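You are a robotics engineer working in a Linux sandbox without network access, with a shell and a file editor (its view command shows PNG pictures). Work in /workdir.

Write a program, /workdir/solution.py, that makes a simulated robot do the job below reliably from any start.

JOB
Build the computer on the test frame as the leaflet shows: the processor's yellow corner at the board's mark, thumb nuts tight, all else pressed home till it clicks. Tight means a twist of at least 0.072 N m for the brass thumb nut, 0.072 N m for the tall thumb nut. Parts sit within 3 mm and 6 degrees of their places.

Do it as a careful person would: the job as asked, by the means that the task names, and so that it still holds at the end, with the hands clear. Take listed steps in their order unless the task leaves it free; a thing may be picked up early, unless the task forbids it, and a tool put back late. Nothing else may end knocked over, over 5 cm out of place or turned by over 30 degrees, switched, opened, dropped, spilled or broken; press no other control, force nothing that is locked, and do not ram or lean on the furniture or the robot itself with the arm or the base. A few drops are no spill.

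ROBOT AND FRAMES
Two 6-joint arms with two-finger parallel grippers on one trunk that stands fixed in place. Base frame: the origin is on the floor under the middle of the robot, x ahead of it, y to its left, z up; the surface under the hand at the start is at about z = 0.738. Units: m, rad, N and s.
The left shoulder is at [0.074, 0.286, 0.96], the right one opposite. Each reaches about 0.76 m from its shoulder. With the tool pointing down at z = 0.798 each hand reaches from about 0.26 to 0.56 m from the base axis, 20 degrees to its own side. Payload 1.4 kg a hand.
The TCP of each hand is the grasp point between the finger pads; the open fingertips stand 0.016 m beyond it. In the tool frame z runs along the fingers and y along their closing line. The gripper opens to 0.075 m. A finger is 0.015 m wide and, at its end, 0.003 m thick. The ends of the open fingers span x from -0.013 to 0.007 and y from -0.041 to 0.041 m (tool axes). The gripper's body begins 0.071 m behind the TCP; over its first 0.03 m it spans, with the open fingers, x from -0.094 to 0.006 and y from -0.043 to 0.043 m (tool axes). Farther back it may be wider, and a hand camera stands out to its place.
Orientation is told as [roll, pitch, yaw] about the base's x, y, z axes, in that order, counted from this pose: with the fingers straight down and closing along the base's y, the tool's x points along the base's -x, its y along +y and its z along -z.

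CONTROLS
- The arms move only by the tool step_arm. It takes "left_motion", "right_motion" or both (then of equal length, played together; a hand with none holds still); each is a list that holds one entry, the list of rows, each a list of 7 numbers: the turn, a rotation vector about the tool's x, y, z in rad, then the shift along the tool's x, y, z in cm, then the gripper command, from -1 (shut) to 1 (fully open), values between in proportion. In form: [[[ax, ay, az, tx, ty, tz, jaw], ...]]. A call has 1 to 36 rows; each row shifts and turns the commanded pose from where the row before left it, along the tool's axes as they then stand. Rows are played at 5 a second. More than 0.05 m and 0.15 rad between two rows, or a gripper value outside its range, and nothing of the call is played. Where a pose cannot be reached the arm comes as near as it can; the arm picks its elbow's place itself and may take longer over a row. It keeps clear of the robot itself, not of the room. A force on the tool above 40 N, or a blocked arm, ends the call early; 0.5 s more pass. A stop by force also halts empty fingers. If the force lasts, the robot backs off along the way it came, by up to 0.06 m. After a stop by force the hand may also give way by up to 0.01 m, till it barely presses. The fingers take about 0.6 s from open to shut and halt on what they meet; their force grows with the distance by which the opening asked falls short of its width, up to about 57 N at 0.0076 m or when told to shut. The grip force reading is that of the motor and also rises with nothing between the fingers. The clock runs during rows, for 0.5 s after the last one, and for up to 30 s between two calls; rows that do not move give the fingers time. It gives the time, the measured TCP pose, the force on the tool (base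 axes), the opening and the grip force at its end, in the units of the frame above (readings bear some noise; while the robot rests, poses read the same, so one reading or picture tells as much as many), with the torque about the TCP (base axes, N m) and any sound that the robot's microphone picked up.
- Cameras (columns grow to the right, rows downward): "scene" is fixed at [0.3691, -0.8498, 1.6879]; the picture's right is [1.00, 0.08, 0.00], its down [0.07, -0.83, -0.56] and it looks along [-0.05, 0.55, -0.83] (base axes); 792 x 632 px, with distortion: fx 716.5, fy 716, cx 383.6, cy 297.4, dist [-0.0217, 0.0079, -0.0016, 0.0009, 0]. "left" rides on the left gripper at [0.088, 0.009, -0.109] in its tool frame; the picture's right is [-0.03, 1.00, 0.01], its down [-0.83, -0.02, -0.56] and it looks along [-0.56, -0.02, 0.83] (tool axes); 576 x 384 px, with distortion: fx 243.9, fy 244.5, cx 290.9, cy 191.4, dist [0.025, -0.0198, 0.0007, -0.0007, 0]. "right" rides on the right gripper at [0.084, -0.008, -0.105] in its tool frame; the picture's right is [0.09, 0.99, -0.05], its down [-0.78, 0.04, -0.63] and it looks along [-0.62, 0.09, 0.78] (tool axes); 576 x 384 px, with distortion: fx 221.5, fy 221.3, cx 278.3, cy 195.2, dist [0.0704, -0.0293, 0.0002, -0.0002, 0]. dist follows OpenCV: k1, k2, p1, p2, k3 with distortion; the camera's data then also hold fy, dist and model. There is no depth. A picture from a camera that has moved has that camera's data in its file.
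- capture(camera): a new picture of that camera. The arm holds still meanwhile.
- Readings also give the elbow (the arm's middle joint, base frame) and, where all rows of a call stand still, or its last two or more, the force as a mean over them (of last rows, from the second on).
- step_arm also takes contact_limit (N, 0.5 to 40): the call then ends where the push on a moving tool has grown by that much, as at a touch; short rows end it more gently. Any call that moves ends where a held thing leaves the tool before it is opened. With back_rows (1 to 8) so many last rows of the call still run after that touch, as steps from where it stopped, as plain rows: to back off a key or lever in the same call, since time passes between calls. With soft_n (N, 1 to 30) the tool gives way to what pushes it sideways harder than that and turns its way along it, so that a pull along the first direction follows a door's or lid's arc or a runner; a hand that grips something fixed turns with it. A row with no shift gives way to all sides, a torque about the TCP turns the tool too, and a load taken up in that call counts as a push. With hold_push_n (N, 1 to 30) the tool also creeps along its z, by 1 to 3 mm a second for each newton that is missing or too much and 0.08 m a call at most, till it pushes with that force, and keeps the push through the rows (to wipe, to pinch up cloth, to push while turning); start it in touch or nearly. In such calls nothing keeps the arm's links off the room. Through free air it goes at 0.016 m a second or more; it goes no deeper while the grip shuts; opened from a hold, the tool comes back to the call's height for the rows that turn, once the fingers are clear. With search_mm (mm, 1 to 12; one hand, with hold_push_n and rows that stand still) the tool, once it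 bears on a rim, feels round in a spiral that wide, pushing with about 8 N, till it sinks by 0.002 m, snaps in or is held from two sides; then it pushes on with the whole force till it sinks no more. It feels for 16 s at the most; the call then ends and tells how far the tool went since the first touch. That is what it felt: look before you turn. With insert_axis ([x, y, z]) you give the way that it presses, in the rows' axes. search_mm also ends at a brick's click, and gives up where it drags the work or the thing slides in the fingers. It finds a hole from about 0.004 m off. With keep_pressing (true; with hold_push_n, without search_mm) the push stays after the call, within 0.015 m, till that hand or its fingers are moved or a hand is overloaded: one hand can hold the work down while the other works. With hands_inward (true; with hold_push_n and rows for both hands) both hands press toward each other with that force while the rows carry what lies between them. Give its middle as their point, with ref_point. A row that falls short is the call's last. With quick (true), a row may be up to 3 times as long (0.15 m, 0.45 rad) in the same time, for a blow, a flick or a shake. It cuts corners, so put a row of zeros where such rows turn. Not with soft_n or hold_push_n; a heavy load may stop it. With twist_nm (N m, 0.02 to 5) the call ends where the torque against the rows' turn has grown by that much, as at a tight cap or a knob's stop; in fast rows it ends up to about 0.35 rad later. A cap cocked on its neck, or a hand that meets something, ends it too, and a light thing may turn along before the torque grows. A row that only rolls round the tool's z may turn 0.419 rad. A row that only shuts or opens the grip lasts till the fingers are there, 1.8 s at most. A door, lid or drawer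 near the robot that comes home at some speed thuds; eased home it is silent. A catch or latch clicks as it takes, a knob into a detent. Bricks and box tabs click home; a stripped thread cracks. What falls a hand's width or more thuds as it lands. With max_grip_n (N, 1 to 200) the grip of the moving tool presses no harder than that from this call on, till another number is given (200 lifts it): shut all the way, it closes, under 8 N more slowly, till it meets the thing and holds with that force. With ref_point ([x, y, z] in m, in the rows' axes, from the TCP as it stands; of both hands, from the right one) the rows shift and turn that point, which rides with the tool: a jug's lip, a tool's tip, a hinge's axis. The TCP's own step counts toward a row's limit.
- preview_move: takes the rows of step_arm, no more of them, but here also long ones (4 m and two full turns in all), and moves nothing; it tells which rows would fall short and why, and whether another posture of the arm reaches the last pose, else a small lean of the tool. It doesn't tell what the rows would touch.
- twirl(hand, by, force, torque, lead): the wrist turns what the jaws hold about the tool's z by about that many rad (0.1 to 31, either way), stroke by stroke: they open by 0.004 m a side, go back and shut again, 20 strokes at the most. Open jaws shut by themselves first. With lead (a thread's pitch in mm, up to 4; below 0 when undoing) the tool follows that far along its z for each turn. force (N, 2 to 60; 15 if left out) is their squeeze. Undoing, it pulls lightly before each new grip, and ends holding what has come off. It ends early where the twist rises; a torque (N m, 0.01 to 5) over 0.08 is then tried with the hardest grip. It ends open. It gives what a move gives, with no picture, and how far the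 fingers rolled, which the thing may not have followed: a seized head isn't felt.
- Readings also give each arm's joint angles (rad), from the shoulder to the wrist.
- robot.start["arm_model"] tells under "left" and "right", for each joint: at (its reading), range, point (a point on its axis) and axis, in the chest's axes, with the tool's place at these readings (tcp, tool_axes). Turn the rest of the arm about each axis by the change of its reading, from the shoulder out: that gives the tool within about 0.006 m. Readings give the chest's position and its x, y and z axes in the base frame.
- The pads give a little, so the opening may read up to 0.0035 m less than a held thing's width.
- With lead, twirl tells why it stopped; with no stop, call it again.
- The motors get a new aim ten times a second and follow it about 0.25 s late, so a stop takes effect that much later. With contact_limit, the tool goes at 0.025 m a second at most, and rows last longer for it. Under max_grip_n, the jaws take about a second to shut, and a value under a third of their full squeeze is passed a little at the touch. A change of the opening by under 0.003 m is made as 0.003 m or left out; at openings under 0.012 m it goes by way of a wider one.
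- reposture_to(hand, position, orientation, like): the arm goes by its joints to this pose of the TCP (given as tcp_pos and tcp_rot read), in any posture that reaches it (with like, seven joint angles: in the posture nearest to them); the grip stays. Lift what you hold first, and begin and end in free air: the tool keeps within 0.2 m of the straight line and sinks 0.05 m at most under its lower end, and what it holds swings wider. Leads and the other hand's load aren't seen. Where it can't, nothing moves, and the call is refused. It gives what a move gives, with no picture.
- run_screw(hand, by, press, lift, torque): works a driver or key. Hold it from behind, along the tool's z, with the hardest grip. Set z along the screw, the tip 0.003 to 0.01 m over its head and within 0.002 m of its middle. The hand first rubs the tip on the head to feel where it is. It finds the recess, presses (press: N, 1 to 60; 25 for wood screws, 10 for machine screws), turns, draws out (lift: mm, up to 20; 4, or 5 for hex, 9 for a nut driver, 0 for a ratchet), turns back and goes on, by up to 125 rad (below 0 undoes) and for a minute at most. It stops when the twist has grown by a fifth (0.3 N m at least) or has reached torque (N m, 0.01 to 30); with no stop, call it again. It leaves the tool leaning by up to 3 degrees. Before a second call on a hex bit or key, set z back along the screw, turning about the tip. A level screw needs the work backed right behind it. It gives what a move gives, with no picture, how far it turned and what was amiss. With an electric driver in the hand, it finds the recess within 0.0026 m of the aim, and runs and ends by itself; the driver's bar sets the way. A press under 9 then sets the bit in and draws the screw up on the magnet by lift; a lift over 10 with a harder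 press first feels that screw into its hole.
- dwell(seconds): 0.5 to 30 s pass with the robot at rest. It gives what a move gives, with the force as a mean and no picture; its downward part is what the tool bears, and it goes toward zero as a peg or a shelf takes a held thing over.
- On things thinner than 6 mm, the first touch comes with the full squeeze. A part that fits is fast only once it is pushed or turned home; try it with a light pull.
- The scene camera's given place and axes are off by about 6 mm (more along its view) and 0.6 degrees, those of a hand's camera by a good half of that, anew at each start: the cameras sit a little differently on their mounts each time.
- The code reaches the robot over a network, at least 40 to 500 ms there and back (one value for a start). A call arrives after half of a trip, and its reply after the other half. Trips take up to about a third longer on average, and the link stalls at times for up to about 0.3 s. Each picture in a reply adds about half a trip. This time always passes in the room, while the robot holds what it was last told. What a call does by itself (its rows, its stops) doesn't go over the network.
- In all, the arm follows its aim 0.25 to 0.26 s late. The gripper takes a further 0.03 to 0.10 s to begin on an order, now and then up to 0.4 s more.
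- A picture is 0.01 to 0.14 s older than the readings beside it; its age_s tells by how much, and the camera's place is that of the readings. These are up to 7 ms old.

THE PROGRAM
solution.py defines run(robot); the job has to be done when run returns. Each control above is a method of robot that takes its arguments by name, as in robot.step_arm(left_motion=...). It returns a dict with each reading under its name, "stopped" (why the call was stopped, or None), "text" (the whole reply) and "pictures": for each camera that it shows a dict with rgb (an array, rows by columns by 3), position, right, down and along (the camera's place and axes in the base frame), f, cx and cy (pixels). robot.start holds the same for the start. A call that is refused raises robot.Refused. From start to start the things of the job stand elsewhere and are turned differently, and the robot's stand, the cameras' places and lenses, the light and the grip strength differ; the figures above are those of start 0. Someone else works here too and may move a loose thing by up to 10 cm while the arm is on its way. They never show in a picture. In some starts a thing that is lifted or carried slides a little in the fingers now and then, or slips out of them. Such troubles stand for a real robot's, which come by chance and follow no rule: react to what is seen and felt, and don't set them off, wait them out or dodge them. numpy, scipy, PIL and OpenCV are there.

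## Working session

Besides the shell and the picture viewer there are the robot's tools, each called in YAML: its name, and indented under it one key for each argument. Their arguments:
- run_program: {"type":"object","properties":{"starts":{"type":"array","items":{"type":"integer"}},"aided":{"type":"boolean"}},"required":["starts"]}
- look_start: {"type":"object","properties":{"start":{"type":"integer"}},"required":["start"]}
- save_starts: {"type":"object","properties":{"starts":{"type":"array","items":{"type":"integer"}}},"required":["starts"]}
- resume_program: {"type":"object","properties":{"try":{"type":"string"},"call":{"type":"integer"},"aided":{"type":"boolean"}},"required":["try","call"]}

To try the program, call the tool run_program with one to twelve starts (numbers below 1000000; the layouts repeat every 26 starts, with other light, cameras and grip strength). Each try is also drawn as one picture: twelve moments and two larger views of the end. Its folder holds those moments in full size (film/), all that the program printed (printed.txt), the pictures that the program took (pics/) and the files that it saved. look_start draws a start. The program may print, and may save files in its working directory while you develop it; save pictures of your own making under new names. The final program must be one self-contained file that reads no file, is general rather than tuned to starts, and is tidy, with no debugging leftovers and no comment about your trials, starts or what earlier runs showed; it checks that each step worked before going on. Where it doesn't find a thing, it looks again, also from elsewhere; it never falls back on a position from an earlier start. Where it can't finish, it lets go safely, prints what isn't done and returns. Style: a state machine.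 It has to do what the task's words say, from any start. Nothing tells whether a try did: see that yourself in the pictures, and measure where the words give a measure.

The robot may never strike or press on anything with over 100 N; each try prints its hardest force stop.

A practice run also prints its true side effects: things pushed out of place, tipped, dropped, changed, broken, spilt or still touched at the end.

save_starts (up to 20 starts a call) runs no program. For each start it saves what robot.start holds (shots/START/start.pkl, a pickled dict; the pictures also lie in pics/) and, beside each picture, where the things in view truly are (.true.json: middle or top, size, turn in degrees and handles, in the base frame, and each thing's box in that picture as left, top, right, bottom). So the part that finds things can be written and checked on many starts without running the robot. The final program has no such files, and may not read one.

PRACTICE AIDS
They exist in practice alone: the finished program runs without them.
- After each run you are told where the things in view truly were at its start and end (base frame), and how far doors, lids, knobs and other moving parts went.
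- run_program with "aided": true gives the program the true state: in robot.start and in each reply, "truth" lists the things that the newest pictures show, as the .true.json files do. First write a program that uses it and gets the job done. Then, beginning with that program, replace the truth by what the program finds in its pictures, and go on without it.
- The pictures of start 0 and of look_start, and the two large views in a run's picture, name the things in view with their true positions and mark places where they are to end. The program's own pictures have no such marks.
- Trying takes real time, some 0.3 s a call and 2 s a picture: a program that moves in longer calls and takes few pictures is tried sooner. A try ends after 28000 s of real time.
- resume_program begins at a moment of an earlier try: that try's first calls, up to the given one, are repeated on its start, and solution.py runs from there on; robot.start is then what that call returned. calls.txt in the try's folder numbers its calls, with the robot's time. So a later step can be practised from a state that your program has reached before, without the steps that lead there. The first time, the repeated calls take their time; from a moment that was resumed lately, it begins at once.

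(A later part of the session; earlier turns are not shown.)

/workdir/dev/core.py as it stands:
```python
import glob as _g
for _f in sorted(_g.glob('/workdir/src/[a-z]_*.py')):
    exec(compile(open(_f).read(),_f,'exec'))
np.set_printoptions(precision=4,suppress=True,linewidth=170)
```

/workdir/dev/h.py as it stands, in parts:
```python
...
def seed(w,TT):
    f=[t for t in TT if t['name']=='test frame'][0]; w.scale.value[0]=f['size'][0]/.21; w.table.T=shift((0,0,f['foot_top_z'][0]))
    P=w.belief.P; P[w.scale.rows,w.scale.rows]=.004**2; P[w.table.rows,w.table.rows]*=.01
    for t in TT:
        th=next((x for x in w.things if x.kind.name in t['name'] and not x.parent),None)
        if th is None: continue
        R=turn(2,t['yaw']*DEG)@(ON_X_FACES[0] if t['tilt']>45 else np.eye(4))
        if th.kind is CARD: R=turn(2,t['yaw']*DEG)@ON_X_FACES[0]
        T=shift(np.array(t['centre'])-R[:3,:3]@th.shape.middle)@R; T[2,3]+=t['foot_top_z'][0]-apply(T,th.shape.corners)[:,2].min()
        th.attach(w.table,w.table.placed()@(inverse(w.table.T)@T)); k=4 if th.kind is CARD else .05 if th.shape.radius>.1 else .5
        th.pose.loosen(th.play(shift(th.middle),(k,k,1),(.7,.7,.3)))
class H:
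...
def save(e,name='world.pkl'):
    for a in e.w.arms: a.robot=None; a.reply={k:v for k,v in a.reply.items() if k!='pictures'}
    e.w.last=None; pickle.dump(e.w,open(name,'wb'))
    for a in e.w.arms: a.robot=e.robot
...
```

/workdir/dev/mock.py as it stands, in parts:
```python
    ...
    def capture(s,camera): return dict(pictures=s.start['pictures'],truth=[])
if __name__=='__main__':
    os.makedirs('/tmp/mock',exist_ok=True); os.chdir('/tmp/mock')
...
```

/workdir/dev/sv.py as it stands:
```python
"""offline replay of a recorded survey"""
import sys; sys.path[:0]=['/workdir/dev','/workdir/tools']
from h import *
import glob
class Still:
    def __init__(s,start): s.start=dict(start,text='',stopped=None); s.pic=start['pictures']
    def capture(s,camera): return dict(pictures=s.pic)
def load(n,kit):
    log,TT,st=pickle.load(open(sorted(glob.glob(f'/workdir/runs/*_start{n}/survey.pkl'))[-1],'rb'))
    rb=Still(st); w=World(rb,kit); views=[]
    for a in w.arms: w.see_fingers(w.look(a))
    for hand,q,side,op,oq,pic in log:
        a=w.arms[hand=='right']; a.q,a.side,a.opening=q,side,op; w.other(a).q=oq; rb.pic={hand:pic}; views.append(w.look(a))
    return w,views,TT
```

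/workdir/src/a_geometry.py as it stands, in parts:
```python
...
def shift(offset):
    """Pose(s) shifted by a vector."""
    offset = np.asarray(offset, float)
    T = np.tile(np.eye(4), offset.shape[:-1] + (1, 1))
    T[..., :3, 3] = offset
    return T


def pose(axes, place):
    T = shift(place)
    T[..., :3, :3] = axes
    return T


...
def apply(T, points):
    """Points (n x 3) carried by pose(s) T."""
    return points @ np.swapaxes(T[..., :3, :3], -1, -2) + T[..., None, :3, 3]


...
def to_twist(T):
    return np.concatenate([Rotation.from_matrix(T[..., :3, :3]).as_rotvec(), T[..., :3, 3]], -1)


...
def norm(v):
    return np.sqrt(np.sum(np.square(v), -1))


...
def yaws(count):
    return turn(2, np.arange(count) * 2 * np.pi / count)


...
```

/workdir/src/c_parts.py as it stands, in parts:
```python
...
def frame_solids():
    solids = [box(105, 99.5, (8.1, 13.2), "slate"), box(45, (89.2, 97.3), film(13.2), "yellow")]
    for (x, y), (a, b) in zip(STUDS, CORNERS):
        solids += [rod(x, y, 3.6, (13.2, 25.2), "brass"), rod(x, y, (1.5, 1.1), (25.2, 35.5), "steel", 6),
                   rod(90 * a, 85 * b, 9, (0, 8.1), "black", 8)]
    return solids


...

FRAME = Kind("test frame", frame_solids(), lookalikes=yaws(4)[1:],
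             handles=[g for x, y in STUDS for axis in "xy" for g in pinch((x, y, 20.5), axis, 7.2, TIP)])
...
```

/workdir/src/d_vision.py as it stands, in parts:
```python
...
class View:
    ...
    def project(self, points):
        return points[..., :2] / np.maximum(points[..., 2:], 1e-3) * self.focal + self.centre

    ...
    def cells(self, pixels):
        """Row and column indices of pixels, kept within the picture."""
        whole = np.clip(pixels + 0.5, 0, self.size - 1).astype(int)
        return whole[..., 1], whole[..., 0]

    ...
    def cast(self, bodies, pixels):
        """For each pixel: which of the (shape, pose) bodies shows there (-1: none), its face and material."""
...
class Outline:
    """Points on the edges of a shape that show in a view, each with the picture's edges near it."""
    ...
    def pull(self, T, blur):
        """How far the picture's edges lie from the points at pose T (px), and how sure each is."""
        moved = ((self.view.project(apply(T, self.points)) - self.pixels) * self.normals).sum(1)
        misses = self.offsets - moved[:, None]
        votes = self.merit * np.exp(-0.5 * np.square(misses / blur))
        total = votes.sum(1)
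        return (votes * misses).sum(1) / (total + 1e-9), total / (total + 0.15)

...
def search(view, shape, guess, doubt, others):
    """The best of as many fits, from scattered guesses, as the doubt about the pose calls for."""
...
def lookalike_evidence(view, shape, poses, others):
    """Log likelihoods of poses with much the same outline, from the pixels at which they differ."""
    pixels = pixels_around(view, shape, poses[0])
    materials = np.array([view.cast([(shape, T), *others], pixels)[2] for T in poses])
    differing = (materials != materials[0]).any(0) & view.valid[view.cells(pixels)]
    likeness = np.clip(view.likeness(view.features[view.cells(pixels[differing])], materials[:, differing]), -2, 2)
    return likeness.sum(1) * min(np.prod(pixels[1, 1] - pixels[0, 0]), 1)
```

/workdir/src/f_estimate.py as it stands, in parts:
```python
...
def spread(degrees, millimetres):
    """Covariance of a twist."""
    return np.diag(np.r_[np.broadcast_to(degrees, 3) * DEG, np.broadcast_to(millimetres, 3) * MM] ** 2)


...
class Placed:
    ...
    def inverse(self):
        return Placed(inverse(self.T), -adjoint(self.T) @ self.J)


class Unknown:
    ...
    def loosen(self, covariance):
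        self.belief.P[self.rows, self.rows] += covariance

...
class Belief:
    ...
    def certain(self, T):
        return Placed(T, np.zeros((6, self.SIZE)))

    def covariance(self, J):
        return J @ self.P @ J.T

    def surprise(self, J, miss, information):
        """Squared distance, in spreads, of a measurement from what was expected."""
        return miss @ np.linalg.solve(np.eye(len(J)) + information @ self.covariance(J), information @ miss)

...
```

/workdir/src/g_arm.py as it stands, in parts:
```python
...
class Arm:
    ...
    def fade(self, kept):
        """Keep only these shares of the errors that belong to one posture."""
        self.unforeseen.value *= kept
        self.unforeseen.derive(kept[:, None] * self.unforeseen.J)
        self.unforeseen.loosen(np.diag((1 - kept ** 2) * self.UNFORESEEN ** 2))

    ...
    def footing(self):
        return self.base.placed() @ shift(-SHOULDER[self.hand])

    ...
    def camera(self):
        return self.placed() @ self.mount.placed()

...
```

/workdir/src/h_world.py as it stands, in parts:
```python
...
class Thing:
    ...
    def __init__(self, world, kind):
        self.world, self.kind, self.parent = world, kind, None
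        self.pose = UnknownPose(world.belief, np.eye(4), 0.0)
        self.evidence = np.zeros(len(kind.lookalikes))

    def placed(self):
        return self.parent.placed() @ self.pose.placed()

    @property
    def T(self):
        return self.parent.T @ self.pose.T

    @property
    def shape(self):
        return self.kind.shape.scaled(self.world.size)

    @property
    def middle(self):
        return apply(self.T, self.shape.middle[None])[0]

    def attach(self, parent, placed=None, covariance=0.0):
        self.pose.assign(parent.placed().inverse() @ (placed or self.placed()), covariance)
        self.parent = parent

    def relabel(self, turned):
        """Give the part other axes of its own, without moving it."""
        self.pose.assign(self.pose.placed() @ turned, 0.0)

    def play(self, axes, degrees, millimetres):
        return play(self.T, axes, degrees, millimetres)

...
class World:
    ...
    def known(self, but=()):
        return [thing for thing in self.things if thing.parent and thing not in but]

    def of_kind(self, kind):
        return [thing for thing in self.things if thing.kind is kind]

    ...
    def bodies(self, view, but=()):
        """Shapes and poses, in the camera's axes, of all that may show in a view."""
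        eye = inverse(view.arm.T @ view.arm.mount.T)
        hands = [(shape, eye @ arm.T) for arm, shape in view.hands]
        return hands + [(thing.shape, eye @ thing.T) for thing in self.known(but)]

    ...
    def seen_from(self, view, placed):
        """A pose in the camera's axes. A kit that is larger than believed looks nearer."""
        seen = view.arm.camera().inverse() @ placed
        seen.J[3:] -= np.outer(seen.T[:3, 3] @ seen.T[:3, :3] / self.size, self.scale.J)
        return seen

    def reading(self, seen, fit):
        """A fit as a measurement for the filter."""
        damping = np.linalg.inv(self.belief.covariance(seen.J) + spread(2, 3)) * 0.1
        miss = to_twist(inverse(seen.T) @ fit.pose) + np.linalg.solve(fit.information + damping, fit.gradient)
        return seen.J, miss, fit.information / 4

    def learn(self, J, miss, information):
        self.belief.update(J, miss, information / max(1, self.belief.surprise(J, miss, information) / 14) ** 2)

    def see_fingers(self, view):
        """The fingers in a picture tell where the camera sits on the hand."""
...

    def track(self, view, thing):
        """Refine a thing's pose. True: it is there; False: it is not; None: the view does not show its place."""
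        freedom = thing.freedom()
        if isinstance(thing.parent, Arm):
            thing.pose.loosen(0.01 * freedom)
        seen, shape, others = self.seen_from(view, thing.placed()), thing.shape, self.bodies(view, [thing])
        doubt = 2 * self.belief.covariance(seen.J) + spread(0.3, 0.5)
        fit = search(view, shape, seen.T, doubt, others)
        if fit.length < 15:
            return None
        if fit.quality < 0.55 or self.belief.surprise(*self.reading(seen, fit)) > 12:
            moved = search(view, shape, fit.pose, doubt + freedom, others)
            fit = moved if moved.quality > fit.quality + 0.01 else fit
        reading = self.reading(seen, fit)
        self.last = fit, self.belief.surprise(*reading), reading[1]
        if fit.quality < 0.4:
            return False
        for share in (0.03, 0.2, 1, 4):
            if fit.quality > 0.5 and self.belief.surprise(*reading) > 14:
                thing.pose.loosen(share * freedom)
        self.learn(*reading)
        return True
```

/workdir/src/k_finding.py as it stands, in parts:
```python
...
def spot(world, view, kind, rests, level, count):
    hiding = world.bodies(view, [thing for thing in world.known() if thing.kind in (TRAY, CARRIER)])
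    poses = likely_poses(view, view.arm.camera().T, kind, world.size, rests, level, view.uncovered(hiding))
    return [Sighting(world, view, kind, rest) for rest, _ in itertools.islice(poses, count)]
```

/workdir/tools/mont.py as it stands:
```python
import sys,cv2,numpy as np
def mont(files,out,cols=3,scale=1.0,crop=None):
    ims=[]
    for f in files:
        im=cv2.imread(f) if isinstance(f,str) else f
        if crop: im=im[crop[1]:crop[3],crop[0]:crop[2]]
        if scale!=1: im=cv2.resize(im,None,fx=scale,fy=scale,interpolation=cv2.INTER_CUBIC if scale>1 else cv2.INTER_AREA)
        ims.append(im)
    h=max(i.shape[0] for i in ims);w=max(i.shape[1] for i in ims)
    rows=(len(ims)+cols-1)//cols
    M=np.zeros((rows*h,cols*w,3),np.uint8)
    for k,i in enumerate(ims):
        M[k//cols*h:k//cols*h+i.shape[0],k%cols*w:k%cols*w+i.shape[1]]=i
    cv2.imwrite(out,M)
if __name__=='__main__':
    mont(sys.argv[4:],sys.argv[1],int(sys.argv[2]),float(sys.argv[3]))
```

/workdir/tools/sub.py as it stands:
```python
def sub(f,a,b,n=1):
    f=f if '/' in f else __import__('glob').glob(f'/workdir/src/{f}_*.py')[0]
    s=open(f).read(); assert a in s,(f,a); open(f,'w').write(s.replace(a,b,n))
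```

```bash
cd /workdir && python - <<'P'
import sys; sys.path.insert(0,'/workdir/tools')
from sub import sub
s=open('src/h_world.py').read(); s=s[:s.index('    def track(')]+'''    def tell_apart(self, view, thing, fit, doubt, others):
        """Add to the evidence on which way round a thing lies, and return the fit for the likeliest way."""
        fits = [fit] + [Fit(view, thing.shape, fit.pose @ turned, doubt, others, (5, 3, 2)) for turned in thing.lookalikes[1:]]
        thing.evidence += lookalike_evidence(view, thing.shape, [one.pose for one in fits], others)
        thing.evidence += [one.quality * min(fit.length, 150) for one in fits]
        best = thing.evidence.argmax()
        thing.relabel(thing.lookalikes[best])
        thing.evidence = np.roll(thing.evidence, -best) - thing.evidence[best]
        return fits[best]

    def track(self, view, thing):
        """Refine a thing's pose. True: it is there; False: it is not; None: the view does not show its place."""
        held, freedom = isinstance(thing.parent, Arm), thing.freedom()
        seen, shape, others = self.seen_from(view, thing.placed()), thing.shape, self.bodies(view, [thing])
        doubt = 2 * self.belief.covariance(seen.J) + spread(0.3, 0.5)
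        fit = search(view, shape, seen.T, doubt, others)
        if fit.length < 15:
            return None
        if fit.quality < 0.55 or self.belief.surprise(*self.reading(seen, fit)) > 12:
            moved = search(view, shape, fit.pose, doubt + freedom, others)
            fit = moved if moved.quality > fit.quality + (0.1 if held else 0.02) else fit
        self.last = fit, self.belief.surprise(*self.reading(seen, fit)), self.reading(seen, fit)[1]
        if fit.quality < 0.4:
            return False
        if not held and thing.certainty < 400:
            fit = self.tell_apart(view, thing, fit, doubt + 0.1 * freedom, others)
        J, miss, information = self.reading(self.seen_from(view, thing.placed()), fit)
        for share in (0.03, 0.2, 1, 4):
            if fit.quality > 0.5 and self.belief.surprise(J, miss, information) > 14:
                thing.pose.loosen(share * freedom)
                thing.looks = 0
        thing.looks = thing.looks + 1 if held else 1
        self.learn(J, miss, information / thing.looks ** 2)
        return True
'''
open('src/h_world.py','w').write(s)
sub('h','''        self.evidence = np.zeros(len(kind.lookalikes))
''','''        self.evidence, self.looks = np.zeros(len(kind.lookalikes)), 0
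''')
sub('h','''    def attach(self''','''    @property
    def lookalikes(self):
        return pose(self.kind.lookalikes[:, :3, :3], self.kind.lookalikes[:, :3, 3] * self.world.size)

    @property
    def certainty(self):
        """How strong the evidence is that the part lies this way round."""
        return -self.evidence[1:].max(initial=-np.inf)

    def attach(self''')
P
cat >> src/k_finding.py <<'P'


def strongest_group(world, sightings):
    """The sightings that agree on the likeliest place, the best first, and their weight."""
    places = np.array([sighting.place for sighting in sightings])
    doubts = np.array([np.trace(world.belief.covariance(world.seen_from(s.view, world.belief.certain(s.rest)).J)[3:, 3:])
                       for s in sightings])
    together = norm(places[:, None] - places) < 0.008 + 2 * np.sqrt(doubts[:, None] + doubts)
    weights = together @ np.array([sighting.score ** 2 for sighting in sightings])
    group = [sighting for sighting, near in zip(sightings, together[weights.argmax()]) if near]
    return sorted(group, key=lambda sighting: -sighting.score), np.sqrt(weights.max())


def adopt(world, thing, group):
    """Take a group of sightings for a thing."""
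    thing.attach(world.table, world.table.placed() @ (inverse(world.table.T) @ group[0].rest))
    tilt = thing.kind.wobble
    thing.pose.loosen(thing.play(shift(thing.middle), (tilt, tilt, 20), (60, 60, 0.4 + tilt / 5)))
    thing.evidence[:] = 0
    labels = (thing.lookalikes[:, None] @ thing.kind.turns).reshape(-1, 4, 4)
    for sighting in group:
        sighting.view.arm.fade(np.zeros(6))
        seen = world.seen_from(sighting.view, thing.placed())
        guesses = sighting.fit.pose @ labels
        angles = norm(to_twist(inverse(seen.T) @ guesses)[:, :3])
        fit = Fit(sighting.view, thing.shape, guesses[angles.argmin()], thing.play(shift(thing.middle), 2, 4),
                  world.bodies(sighting.view, [thing]))
        if angles.min() < 0.35 and fit.quality > 0.4:
            J, miss, information = world.reading(seen, fit)
            world.learn(J, miss, information / 10)


def discover(world, views, kind):
    """Look for the missing parts of a kind in some pictures."""
    missing = [thing for thing in world.of_kind(kind) if not thing.parent]
    sightings = [sighting for view in views if missing
                 for sighting in spot(world, view, kind, range(kind.usual_rests), world.level + kind.perch, len(missing) + 1)
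                 if sighting.score > 0.1]
    for thing in missing:
        if sightings:
            group, weight = strongest_group(world, sightings)
            thing.weight = weight
            adopt(world, thing, group)
            sightings = [sighting for sighting in sightings if sighting not in group]
    kind.next = strongest_group(world, sightings)[1] if sightings else 0
P
python - <<'P'
import sys; sys.path.insert(0,'/workdir/tools')
from sub import sub
sub('k','''        step = shape.radius / MM / 8 + 1
        doubt = play(rest, shift(apply(rest, shape.middle[None])[0]), (2, 2, 6), (step, step, 4))''','''        self.place, step = apply(rest, shape.middle[None])[0], shape.radius / MM / 8 + 1
        doubt = play(rest, shift(self.place), (2 + kind.wobble, 2 + kind.wobble, 6), (step, step, 4))''')
sub('c','''perch=0.0,
                 squeeze=30''','''perch=0.0,
                 wobble=0.5, squeeze=30''')
sub('c','''        self.perch, self.squeeze, self.mouth, self.presses = perch * MM, squeeze, mouth * MM, np.array(presses) * MM
''','''        self.perch, self.wobble = perch * MM, wobble
        self.squeeze, self.mouth, self.presses = squeeze, mouth * MM, np.array(presses) * MM
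''')
sub('c','keeps it (mm). squeeze: grip force (N). mouth: how far above its seat it meets its guides (mm).\n    presses','keeps it (mm); wobble: how far it may tilt as it lies (degrees). squeeze: grip force (N).\n    mouth: how far above its seat it meets its guides (mm). presses')
sub('c','frame_solids(), lookalikes=yaws(4)[1:]','frame_solids(), lookalikes=yaws(4)[1:], wobble=0.05')
sub('c','DEEP), squeeze=57','DEEP), wobble=0.05, squeeze=57')
sub('c','rests=ON_X_FACES','rests=ON_X_FACES, wobble=5')
sub('c','tumbles=[OVERTURNED], squeeze=20','tumbles=[OVERTURNED], wobble=1.5, squeeze=20')
P
cat > dev/t2.py <<'P'
import sys; sys.path[:0]=['/workdir/dev']
from sv import *
KIT=[FRAME,BOARD,GUARD,CARD,FAN,STORAGE,SINK,TRAY,MEMORY,MEMORY,STICK,PROCESSOR,CARRIER]+[BRASS_NUT]*4+[TALL_NUT]*2
TRAY.name='slotted stand'
def survey(n):
    w,views,TT=load(n,KIT); t0=time.time()
    for v in views[::4]: w.see_fingers(v)
    for kind in dict.fromkeys(KIT): discover(w,views,kind)
    t1=time.time(); H={t:[] for t in w.things}
    for v in views:
        v.arm.fade(np.zeros(6))
        for t in w.known(): H[t].append(w.track(v,t))
    out=[]
    for t in w.things:
        if not t.parent: out.append(f'{t.kind.name[:4]} MISSING'); continue
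        c=[x for x in TT if t.kind.name in x['name']]; s=f'{t.kind.name[:4]} {t.weight*100:.0f}/{t.kind.next*100:.0f} +{H[t].count(True)}-{H[t].count(False)}'
        if c:
            x=min(c,key=lambda x:norm(x['centre']-t.middle)); R=t.T[:3,:3]; d=-R[:,2] if x['tilt']>45 else R[:,0]
            per=360/len(t.kind.turns) if x['tilt']<45 else 360
            dy=(np.degrees(np.arctan2(d[1],d[0]))-x['yaw']+per/2)%per-per/2; e=norm(x['centre']-t.middle)*1e3
            if e>8 or abs(dy)>6: s+=f' !!{e:.0f}mm {dy:.0f}deg'
        if np.isfinite(t.certainty): s+=f' c{t.certainty:.0f}'
        out.append(s)
    f=[t for t in TT if t['name']=='test frame'][0]
    print(n,'%.0f+%.0fs'%(t1-t0,time.time()-t1),'scale %.3f/%.3f level %.1f'%(w.size,f['size'][0]/.21,(w.level-f['foot_top_z'][0])*1e3),'; '.join(out),flush=True)
    for a in w.arms: a.robot=None
    return w,views,TT
if __name__=='__main__':
    for n in sys.argv[1:]:
        w,views,TT=survey(int(n)); rows=[]
        for v in views:
            px=np.stack(np.meshgrid(np.arange(4,572,2.),np.arange(4,300,2.)),-1); B=w.bodies(v); body,face,mat=np.concatenate([v.cast(B,p) for p in np.array_split(px,12)],1)
            k=np.ones((3,3)); m8=np.uint8(mat); ok=(cv2.erode(m8,k)==cv2.dilate(m8,k))&(body>=2)&v.valid[v.cells(px)]
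            F=v.features[v.cells(px[ok])]; names=np.array([0,0]+[KIT.index(t.kind) for t in w.known()])
            rows.append(np.c_[mat[ok],names[body[ok]],F,np.tile(v.palette[0,:3],(ok.sum(),1))])
        np.save(f'/tmp/pal{n}.npy',np.vstack(rows))
P
python dev/t2.py 100 101 102 103 > /tmp/a.txt 2>&1 & python dev/t2.py 106 109 114 118 124 > /tmp/b.txt 2>&1; wait; cat /tmp/a.txt /tmp/b.txt
```

```text
100 51+4s scale 0.931/0.929 level -1.8 test 86/0 +10-3 !!16mm 1deg c430; main 66/0 +7-3 !!20mm 1deg; fan  37/13 +6-0 !!10mm 2deg; netw 36/0 +6-1 !!8mm 91deg c537; cool 74/0 +8-0 !!10mm 2deg; stor 37/0 +6-1 !!11mm 2deg; heat 28/0 +7-1 !!13mm 1deg; slot 75/23 +8-1; memo 23/0 +8-0 !!13mm 2deg c459; memo MISSING; boot 88/21 +5-1; proc 64/14 +5-1 !!13mm 1deg c269; chip 18/18 +4-3; bras 80/0 +6-0 !!10mm 2deg c141; bras 44/0 +5-1 !!17mm 0deg c166; bras 43/0 +3-1 !!17mm 2deg c119; bras 38/0 +5-1 !!18mm 2deg c104; tall 95/58 +5-0 !!14mm 1deg c406; tall 85/58 +7-0 !!11mm 0deg c388
101 50+7s scale 1.001/1.000 level 2.2 test 105/0 +10-3 !!12mm 2deg c452; main 82/0 +7-3 !!17mm 1deg; fan  101/0 +9-0 !!10mm 1deg; netw 109/0 +9-3 !!11mm 91deg c1156; cool 45/0 +7-1; stor 40/0 +8-0 !!9mm 2deg; heat 36/0 +7-4 !!15mm 2deg; slot 40/34 +7-3; memo 24/0 +8-3 !!12mm 2deg c445; memo 10/0 +4-8 !!29mm 178deg c542; boot 82/39 +7-2 !!11mm -0deg; proc 45/0 +7-2 c280; chip 15/13 +1-7; bras 78/0 +4-3 !!16mm 1deg c222; bras 76/0 +6-1 c120; bras 61/0 +4-3 !!18mm 1deg c57; bras 56/0 +5-4 !!12mm -0deg c167; tall 63/45 +5-3 !!14mm 1deg c326; tall 60/45 +8-0 !!9mm 1deg c449
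102 47+5s scale 0.925/0.924 level -0.2 test 79/0 +10-0 c484; main 76/0 +7-0; fan  60/0 +8-0; netw 102/0 +9-0 !!2mm 90deg c1063; cool 63/0 +6-0; stor 47/0 +6-0; heat 22/0 +7-0; slot 79/30 +10-0; memo 10/0 +8-0 c504; memo 10/0 +5-0 c529; boot 107/21 +8-0; proc 70/10 +8-0 c445; chip 41/19 +8-0; bras 74/0 +5-0 c157; bras 53/0 +5-0 c120; bras 53/0 +6-0 c140; bras 29/0 +4-0 c2; tall 85/45 +6-0 c523; tall 61/45 +5-0 c351
103 45+4s scale 0.945/0.943 level -0.5 test 93/0 +11-1 !!12mm -1deg c411; main 44/0 +6-0 !!10mm -0deg; fan  56/0 +8-0 !!17mm -1deg; netw 73/0 +8-0 !!14mm 89deg c588; cool 51/0 +6-1 !!15mm -1deg; stor 27/0 +3-0 !!13mm -0deg; heat 20/0 +4-3 !!18mm -1deg; slot 55/32 +10-0; memo 83/0 +10-0 !!15mm -1deg c1202; memo 78/0 +10-0 !!15mm -0deg c570; boot 102/0 +7-0; proc 27/12 +6-2 !!25mm -1deg c92; chip 17/13 +1-6; bras 49/0 +7-0 !!16mm 2deg c174; bras 48/0 +6-0 !!11mm -0deg c307; bras 38/0 +3-0 !!13mm -0deg c80; bras 37/0 +5-0 !!11mm 1deg c272; tall 97/55 +6-0 !!11mm -0deg c368; tall 96/55 +6-0 !!16mm -1deg c334
106 53+4s scale 0.985/0.986 level 3.2 test 77/0 +10-3 !!11mm 1deg c485; main 70/0 +8-0 !!13mm 1deg; fan  76/0 +6-0 !!11mm 1deg; netw 97/0 +8-0 !!15mm 90deg c1108; cool 50/0 +5-0 !!14mm 1deg; stor 24/0 +4-0 !!12mm 1deg; heat 31/0 +9-0 !!10mm 1deg; slot 86/18 +11-0; memo 63/21 +10-0 !!13mm 1deg c690; memo 42/21 +10-0 !!14mm 1deg c482; boot 89/46 +7-0; proc 51/11 +5-3 !!9mm 1deg c277; chip 33/13 +1-2; bras 59/0 +5-0 !!9mm 2deg c502; bras 57/0 +7-0 !!9mm 0deg c437; bras 29/0 +7-0 !!11mm 2deg c283; bras 14/0 +5-0 !!11mm 1deg c113; tall 87/38 +6-0 !!10mm 1deg c383; tall 52/38 +6-0 !!11mm 1deg c163
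109 48+12s scale 0.939/0.943 level 6.7 test 85/0 +10-4 !!9mm 1deg c401; main 77/0 +10-3 !!10mm 1deg; fan  63/0 +5-4; netw 87/0 +8-4 !!8mm 90deg c506; cool 43/0 +6-4; stor 19/0 +1-7; heat 27/0 +5-5; slot 53/21 +7-5; memo 42/14 +8-4 c692; memo 16/14 +7-4 c618; boot 77/15 +5-3; proc 15/11 +2-8 !!171mm -160deg c54; chip 54/17 +1-7; bras 76/16 +8-3 !!10mm 0deg c131; bras 64/16 +5-1 !!10mm 2deg c34; bras 25/16 +3-3 !!10mm 0deg c60; bras 20/16 +6-3 !!11mm 0deg c45; tall 52/25 +5-4 c184; tall 48/25 +7-3 !!10mm 1deg c215
114 52+5s scale 0.954/0.952 level -1.7 test 81/0 +11-0 c458; main 70/0 +5-0; fan  42/16 +9-0; netw 96/0 +7-0 !!3mm 90deg c517; cool 77/0 +10-0; stor 36/0 +8-0; heat 30/0 +6-2; slot 69/29 +9-0; memo 11/0 +6-1 c40; memo 10/0 +5-1 c287; boot 80/26 +6-0 !!2mm 8deg; proc 51/15 +3-5 !!3mm -180deg c40; chip 24/17 +1-2; bras 65/0 +8-0 c387; bras 46/0 +6-0 c174; bras 30/0 +4-0 c35; bras 23/0 +5-0 c29; tall 67/52 +7-0 c255; tall 52/52 +5-2 !!372mm 146deg c25
118 54+4s scale 0.940/0.938 level 1.7 test 86/0 +10-1 c452; main 75/0 +9-0; fan  43/0 +7-1 !!10mm -0deg; netw 82/0 +9-0 !!8mm 89deg c782; cool 92/0 +10-0; stor 34/0 +8-0; heat 28/0 +7-1; slot 56/24 +9-0; memo MISSING; memo MISSING; boot 74/50 +8-0; proc 38/14 +3-1 !!9mm -2deg c40; chip 21/15 +1-8; bras 70/0 +8-0 c486; bras 54/0 +6-0 c246; bras 48/0 +6-0 c316; bras 32/0 +5-0 c92; tall 93/55 +6-0 c271; tall 85/55 +6-0 c479
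124 51+6s scale 0.921/0.924 level 3.0 test 121/0 +10-3 !!14mm 1deg c463; main 66/0 +7-0 !!17mm 1deg; fan  47/10 +8-4 !!21mm 2deg; netw 45/0 +5-2 !!21mm 91deg c528; cool 88/0 +10-4 !!19mm 2deg; stor 37/0 +6-2 !!12mm 2deg; heat 40/0 +8-5 !!16mm 2deg; slot 96/17 +10-2; memo 23/0 +8-2 !!19mm 1deg c430; memo MISSING; boot 93/33 +8-2; proc 34/0 +8-4 !!14mm 2deg c249; chip 37/17 +11-3; bras 48/0 +7-0 !!13mm 5deg c403; bras 36/0 +5-0 !!12mm 1deg c159; bras 35/0 +7-0 !!12mm 2deg c304; bras 25/0 +7-4 !!18mm 2deg c105; tall 128/73 +10-3 !!15mm 2deg c493; tall 91/73 +9-3 !!13mm 2deg c419
```

```bash
cd /workdir && cat >> dev/h.py <<'P'
def draw(w,v,things=None,z=2):
    im=cv2.resize(v.rgb[:,:,::-1].clip(0,255),None,fx=z,fy=z,interpolation=cv2.INTER_CUBIC); im=(255*(im.clip(0,255)/255)**.75).astype(np.uint8)
    for t in (w.known() if things is None else things):
        T=w.seen_from(v,t.placed()).T; o=Outline(v,t.shape,T,w.bodies(v,[t]),2,900)
        if len(o.points):
            for u,k in zip(o.pixels,o.pull(T,.8)[1]): cv2.circle(im,tuple(((u*z+(z-1)/2)*16).astype(int)),8,(255,255,0) if k>.4 else (255,0,255),-1,cv2.LINE_AA,4)
    return im
def crop(w,v,p,half=.09,things=None,size=250):
    c=apply(inverse(v.arm.camera().T),np.array(p)[None])[0]; u=v.project(c); r=half*v.focal[0]/c[2]
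    if c[2]<0 or not v.valid[v.cells(u)]: return None
    z=int(np.clip(size/2/r,1,6))+1; im=draw(w,v,things,z); k=size/(2*r*z)
    return cv2.warpAffine(im,np.array([[k,0,size/2-k*u[0]*z],[0,k,size/2-k*u[1]*z]]),(size,size))
P
cat > /tmp/t3.py <<'P'
import sys; sys.path[:0]=['/workdir/dev']
from t2 import *
from mont import mont
real=World.learn; LOG=[]
def learn(s,J,m,I): LOG.append(int(s.belief.surprise(J,m,I))); real(s,J,m,I)
World.learn=learn
n=int(sys.argv[1]); w,views,TT=survey(n); print(LOG[:70])
for a in w.arms: print(a.offsets.value,to_twist(inverse(a.told_mount)@a.mount.T),to_twist(a.footing().T))
w.last=None; pickle.dump((w,views,TT),open(f'/tmp/w{n}.pkl','wb'))
P
python /tmp/t3.py 124 > /tmp/a.txt & python /tmp/t3.py 109 | tail -3; wait; tail -3 /tmp/a.txt
```

```text
[1, 0, 3, 14, 30, 11, 2, 2, 7, 1, 5, 0, 2, 0, 3, 2, 16, 1, 2, 0, 20, 6, 7, 11, 0, 3, 0, 0, 0, 0, 2, 0, 13, 1, 0, 0, 5, 2, 3, 1, 0, 1, 0, 0, 0, 5, 0, 12, 3, 1, 1, 8, 98, 2, 0, 13, 3, 5, 0, 2, 1, 2, 0, 1, 2, 1, 3, 4, 9, 5]
[ 0.0157  0.0021 -0.0001  0.0617 -0.0302 -0.0024] [-0.0063  0.0006  0.0008  0.0001  0.0045 -0.003 ] [ 0.0068 -0.0133  0.0001  0.0181  0.0068 -0.0021]
[ 0.0098 -0.0092 -0.0288  0.0263  0.0118  0.0167] [ 0.0046  0.0011 -0.0024 -0.0035 -0.0039 -0.0035] [ 0.0016 -0.0202 -0.0001  0.0182 -0.0008 -0.0004]
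[1, 6, 1, 1, 3, 1, 2, 0, 3, 0, 1, 3, 1, 1, 1, 1, 3, 0, 1, 0, 1, 1, 1, 0, 0, 0, 1, 0, 0, 0, 0, 3, 1, 3, 0, 0, 3, 1, 0, 0, 1, 0, 0, 0, 54, 107, 90, 61, 36, 3, 0, 0, 0, 1, 1, 1, 0, 0, 0, 0, 0, 0, 0, 0, 0, 0, 0, 0, 1, 2]
[0.0147 0.0049 0.0022 0.0121 0.0231 0.0165] [ 0.0042 -0.0013 -0.0042  0.0044  0.0057  0.0045] [-0.001  -0.0198  0.0001  0.0194  0.0001 -0.0012]
[ 0.0248  0.0008 -0.0159 -0.045  -0.0103  0.0381] [-0.0052 -0.0012 -0.0028 -0.0011  0.0009 -0.0057] [-0.0026 -0.0149  0.0001  0.0128  0.0027 -0.0013]
```

```bash
cd /workdir && python /tmp/t3.py 118 >/dev/null & cd /workdir; python /tmp/t3.py 114 >/dev/null; wait; cat > /tmp/t4.py <<'P'
import sys; sys.path[:0]=['/workdir/dev']
from t2 import *
from mont import mont
ims=[]
def get(n):
    w,views,TT=pickle.load(open(f'/tmp/w{n}.pkl','rb')); K={k.name:k for k in KIT}
    for t in w.things: t.kind=K[t.kind.name]
    return w,views,TT
if __name__=='__main__':
  for n in (114,118):
    w,views,TT=get(n)
    near=lambda p:sorted(views,key=lambda v:norm(v.arm.camera().T[:3,3]-p))
    for kind,half,k in((TRAY,.1,3),(CARRIER,.045,2),(TALL_NUT,.06,1)):
        p=w.of_kind(kind)[-1].middle; ims+=[c for c in (crop(w,v,p,half) for v in near(p)[:9]) if c is not None][:k]
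  mont(ims,'/workdir/v/a.png',6)
P
python /tmp/t4.py
```

```text
(no output)
```

View /workdir/v/a.png

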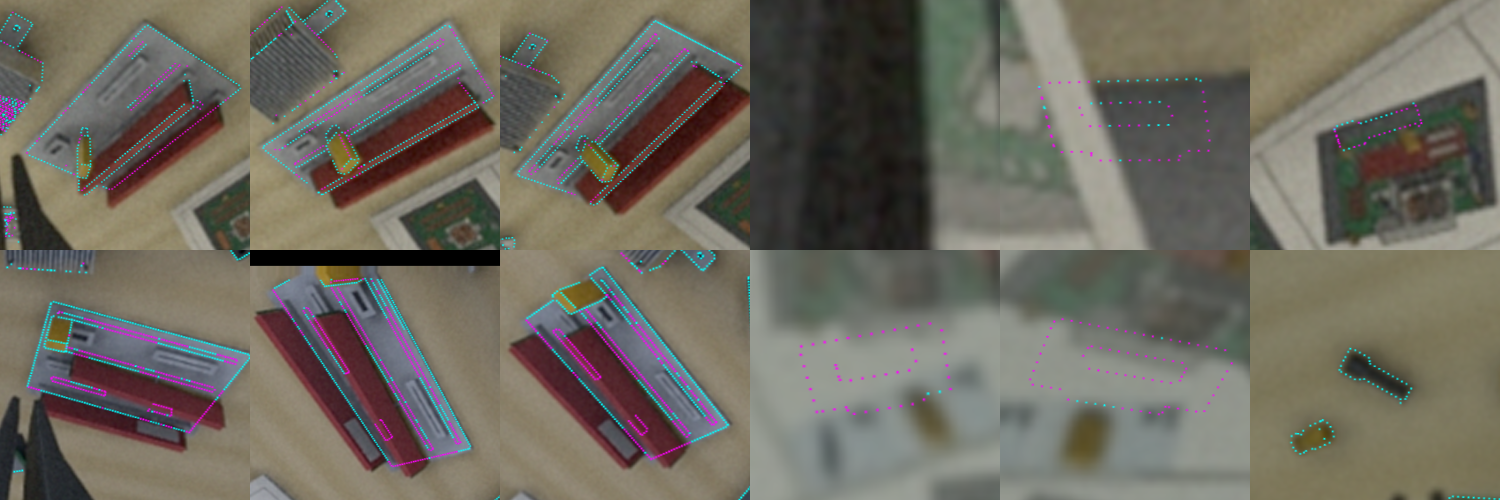

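```bash
cd /workdir && python - <<'P'
import sys; sys.path[:0]=['/workdir/dev']
from t2 import *
D=np.vstack([np.load(f) for f in glob.glob('/tmp/pal*.npy')]); N=list(PALETTE)
sd=lambda x:(np.percentile(x,84,axis=0)-np.percentile(x,16,axis=0))/2
for m in range(1,len(N)):
    for k in np.unique(D[D[:,0]==m,1]):
        d=D[(D[:,0]==m)&(D[:,1]==k)]
        if len(d)>25: f=d[:,2:5]-d[:,5:8]*[1,0,0]; print(f'{N[m]:7s}{KIT[int(k)].name[:8]:9s}{len(d):6d}',np.median(f,0).round(2),sd(f).round(2),PALETTE[N[m]])
P
```

```text
green  mainboar  23522 [-0.76 -0.72 -0.4 ] [0.15 0.12 0.09] (-0.65, -0.85, -0.35, 0.35, 0.35, 0.12)
black  mainboar   1346 [-1.39 -0.1  -0.03] [0.28 0.13 0.06] (-1.3, 0.0, 0.0, 0.45, 0.08, 0.12)
black  network    1212 [-1.   -0.01  0.02] [0.17 0.05 0.09] (-1.3, 0.0, 0.0, 0.45, 0.08, 0.12)
black  cooling    3163 [-1.23  0.02 -0.02] [0.27 0.07 0.12] (-1.3, 0.0, 0.0, 0.45, 0.08, 0.12)
black  chip car   2057 [-0.85  0.02 -0.03] [0.73 0.05 0.1 ] (-1.3, 0.0, 0.0, 0.45, 0.08, 0.12)
black  tall thu    948 [-1.23 -0.03  0.03] [0.26 0.07 0.09] (-1.3, 0.0, 0.0, 0.45, 0.08, 0.12)
slate  test fra 170186 [-0.62 -0.06  0.05] [0.11 0.05 0.07] (-0.75, -0.03, 0.1, 0.35, 0.08, 0.1)
white  mainboar    301 [ 0.15 -0.02 -0.05] [0.16 0.06 0.02] (0.1, 0.02, 0.0, 0.3, 0.07, 0.09)
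white  fan guar    429 [ 0.38  0.01 -0.01] [0.09 0.03 0.06] (0.1, 0.02, 0.0, 0.3, 0.07, 0.09)
white  memory m    235 [-0.07  0.01 -0.03] [0.14 0.05 0.08] (0.1, 0.02, 0.0, 0.3, 0.07, 0.09)
grey   slotted   29775 [-0.14  0.01  0.01] [0.25 0.06 0.1 ] (-0.15, 0.0, 0.04, 0.3, 0.07, 0.09)
steel  mainboar   2538 [-0.06 -0.04  0.01] [0.12 0.05 0.05] (-0.2, 0.02, -0.03, 0.55, 0.1, 0.14)
steel  network     769 [-0.1 -0.  -0. ] [0.19 0.05 0.08] (-0.2, 0.02, -0.03, 0.55, 0.1, 0.14)
steel  heat sin    350 [-0.23 -0.03  0.08] [0.15 0.05 0.08] (-0.2, 0.02, -0.03, 0.55, 0.1, 0.14)
steel  processo   4116 [-0.   -0.03  0.02] [0.23 0.05 0.08] (-0.2, 0.02, -0.03, 0.55, 0.1, 0.14)
mirror mainboar   2980 [-0.64 -0.1  -0.15] [0.38 0.21 0.21] (-0.45, -0.1, -0.2, 0.55, 0.35, 0.2)
mirror heat sin    821 [-0.25  0.05 -0.14] [0.13 0.04 0.08] (-0.45, -0.1, -0.2, 0.55, 0.35, 0.2)
yellow test fra    299 [-0.01  0.18 -1.08] [0.12 0.1  0.1 ] (0.0, 0.28, -1.1, 0.35, 0.1, 0.35)
yellow boot sti   1097 [-0.27  0.26 -1.09] [0.22 0.04 0.21] (0.0, 0.28, -1.1, 0.35, 0.1, 0.35)
gold   mainboar   1571 [-0.48  0.19 -0.95] [0.12 0.06 0.13] (-0.1, 0.28, -1.0, 0.45, 0.12, 0.35)
orange cooling     667 [-0.15  0.6  -0.59] [0.14 0.04 0.15] (-0.4, 0.7, -0.7, 0.45, 0.25, 0.3)
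blades cooling    4248 [-0.84  0.57 -0.45] [0.56 0.1  0.24] (-0.9, 0.45, -0.4, 0.55, 0.4, 0.4)
brass  test fra     72 [-1.34  0.2  -0.75] [0.26 0.09 0.16] (-0.4, 0.35, -1.2, 0.5, 0.13, 0.4)
brass  brass th   1444 [-0.4   0.23 -1.04] [0.29 0.06 0.25] (-0.4, 0.35, -1.2, 0.5, 0.13, 0.4)
copper storage    4807 [-0.68  0.5  -0.43] [0.32 0.1  0.14] (-0.5, 0.8, -0.6, 0.6, 0.3, 0.3)
red    memory m  10260 [-0.7   0.84 -0.08] [0.22 0.09 0.13] (-0.7, 0.85, -0.1, 0.35, 0.25, 0.12)
blue   network    3385 [-0.56 -0.39  0.45] [0.16 0.12 0.11] (-0.55, -0.45, 0.5, 0.35, 0.25, 0.18)
shade  fan guar     46 [-0.34  0.   -0.03] [0.35 0.06 0.13] (-0.9, 0.15, -0.25, 0.45, 0.1, 0.2)
shade  heat sin   2053 [-0.6   0.06 -0.15] [0.21 0.06 0.09] (-0.9, 0.15, -0.25, 0.45, 0.1, 0.2)
```

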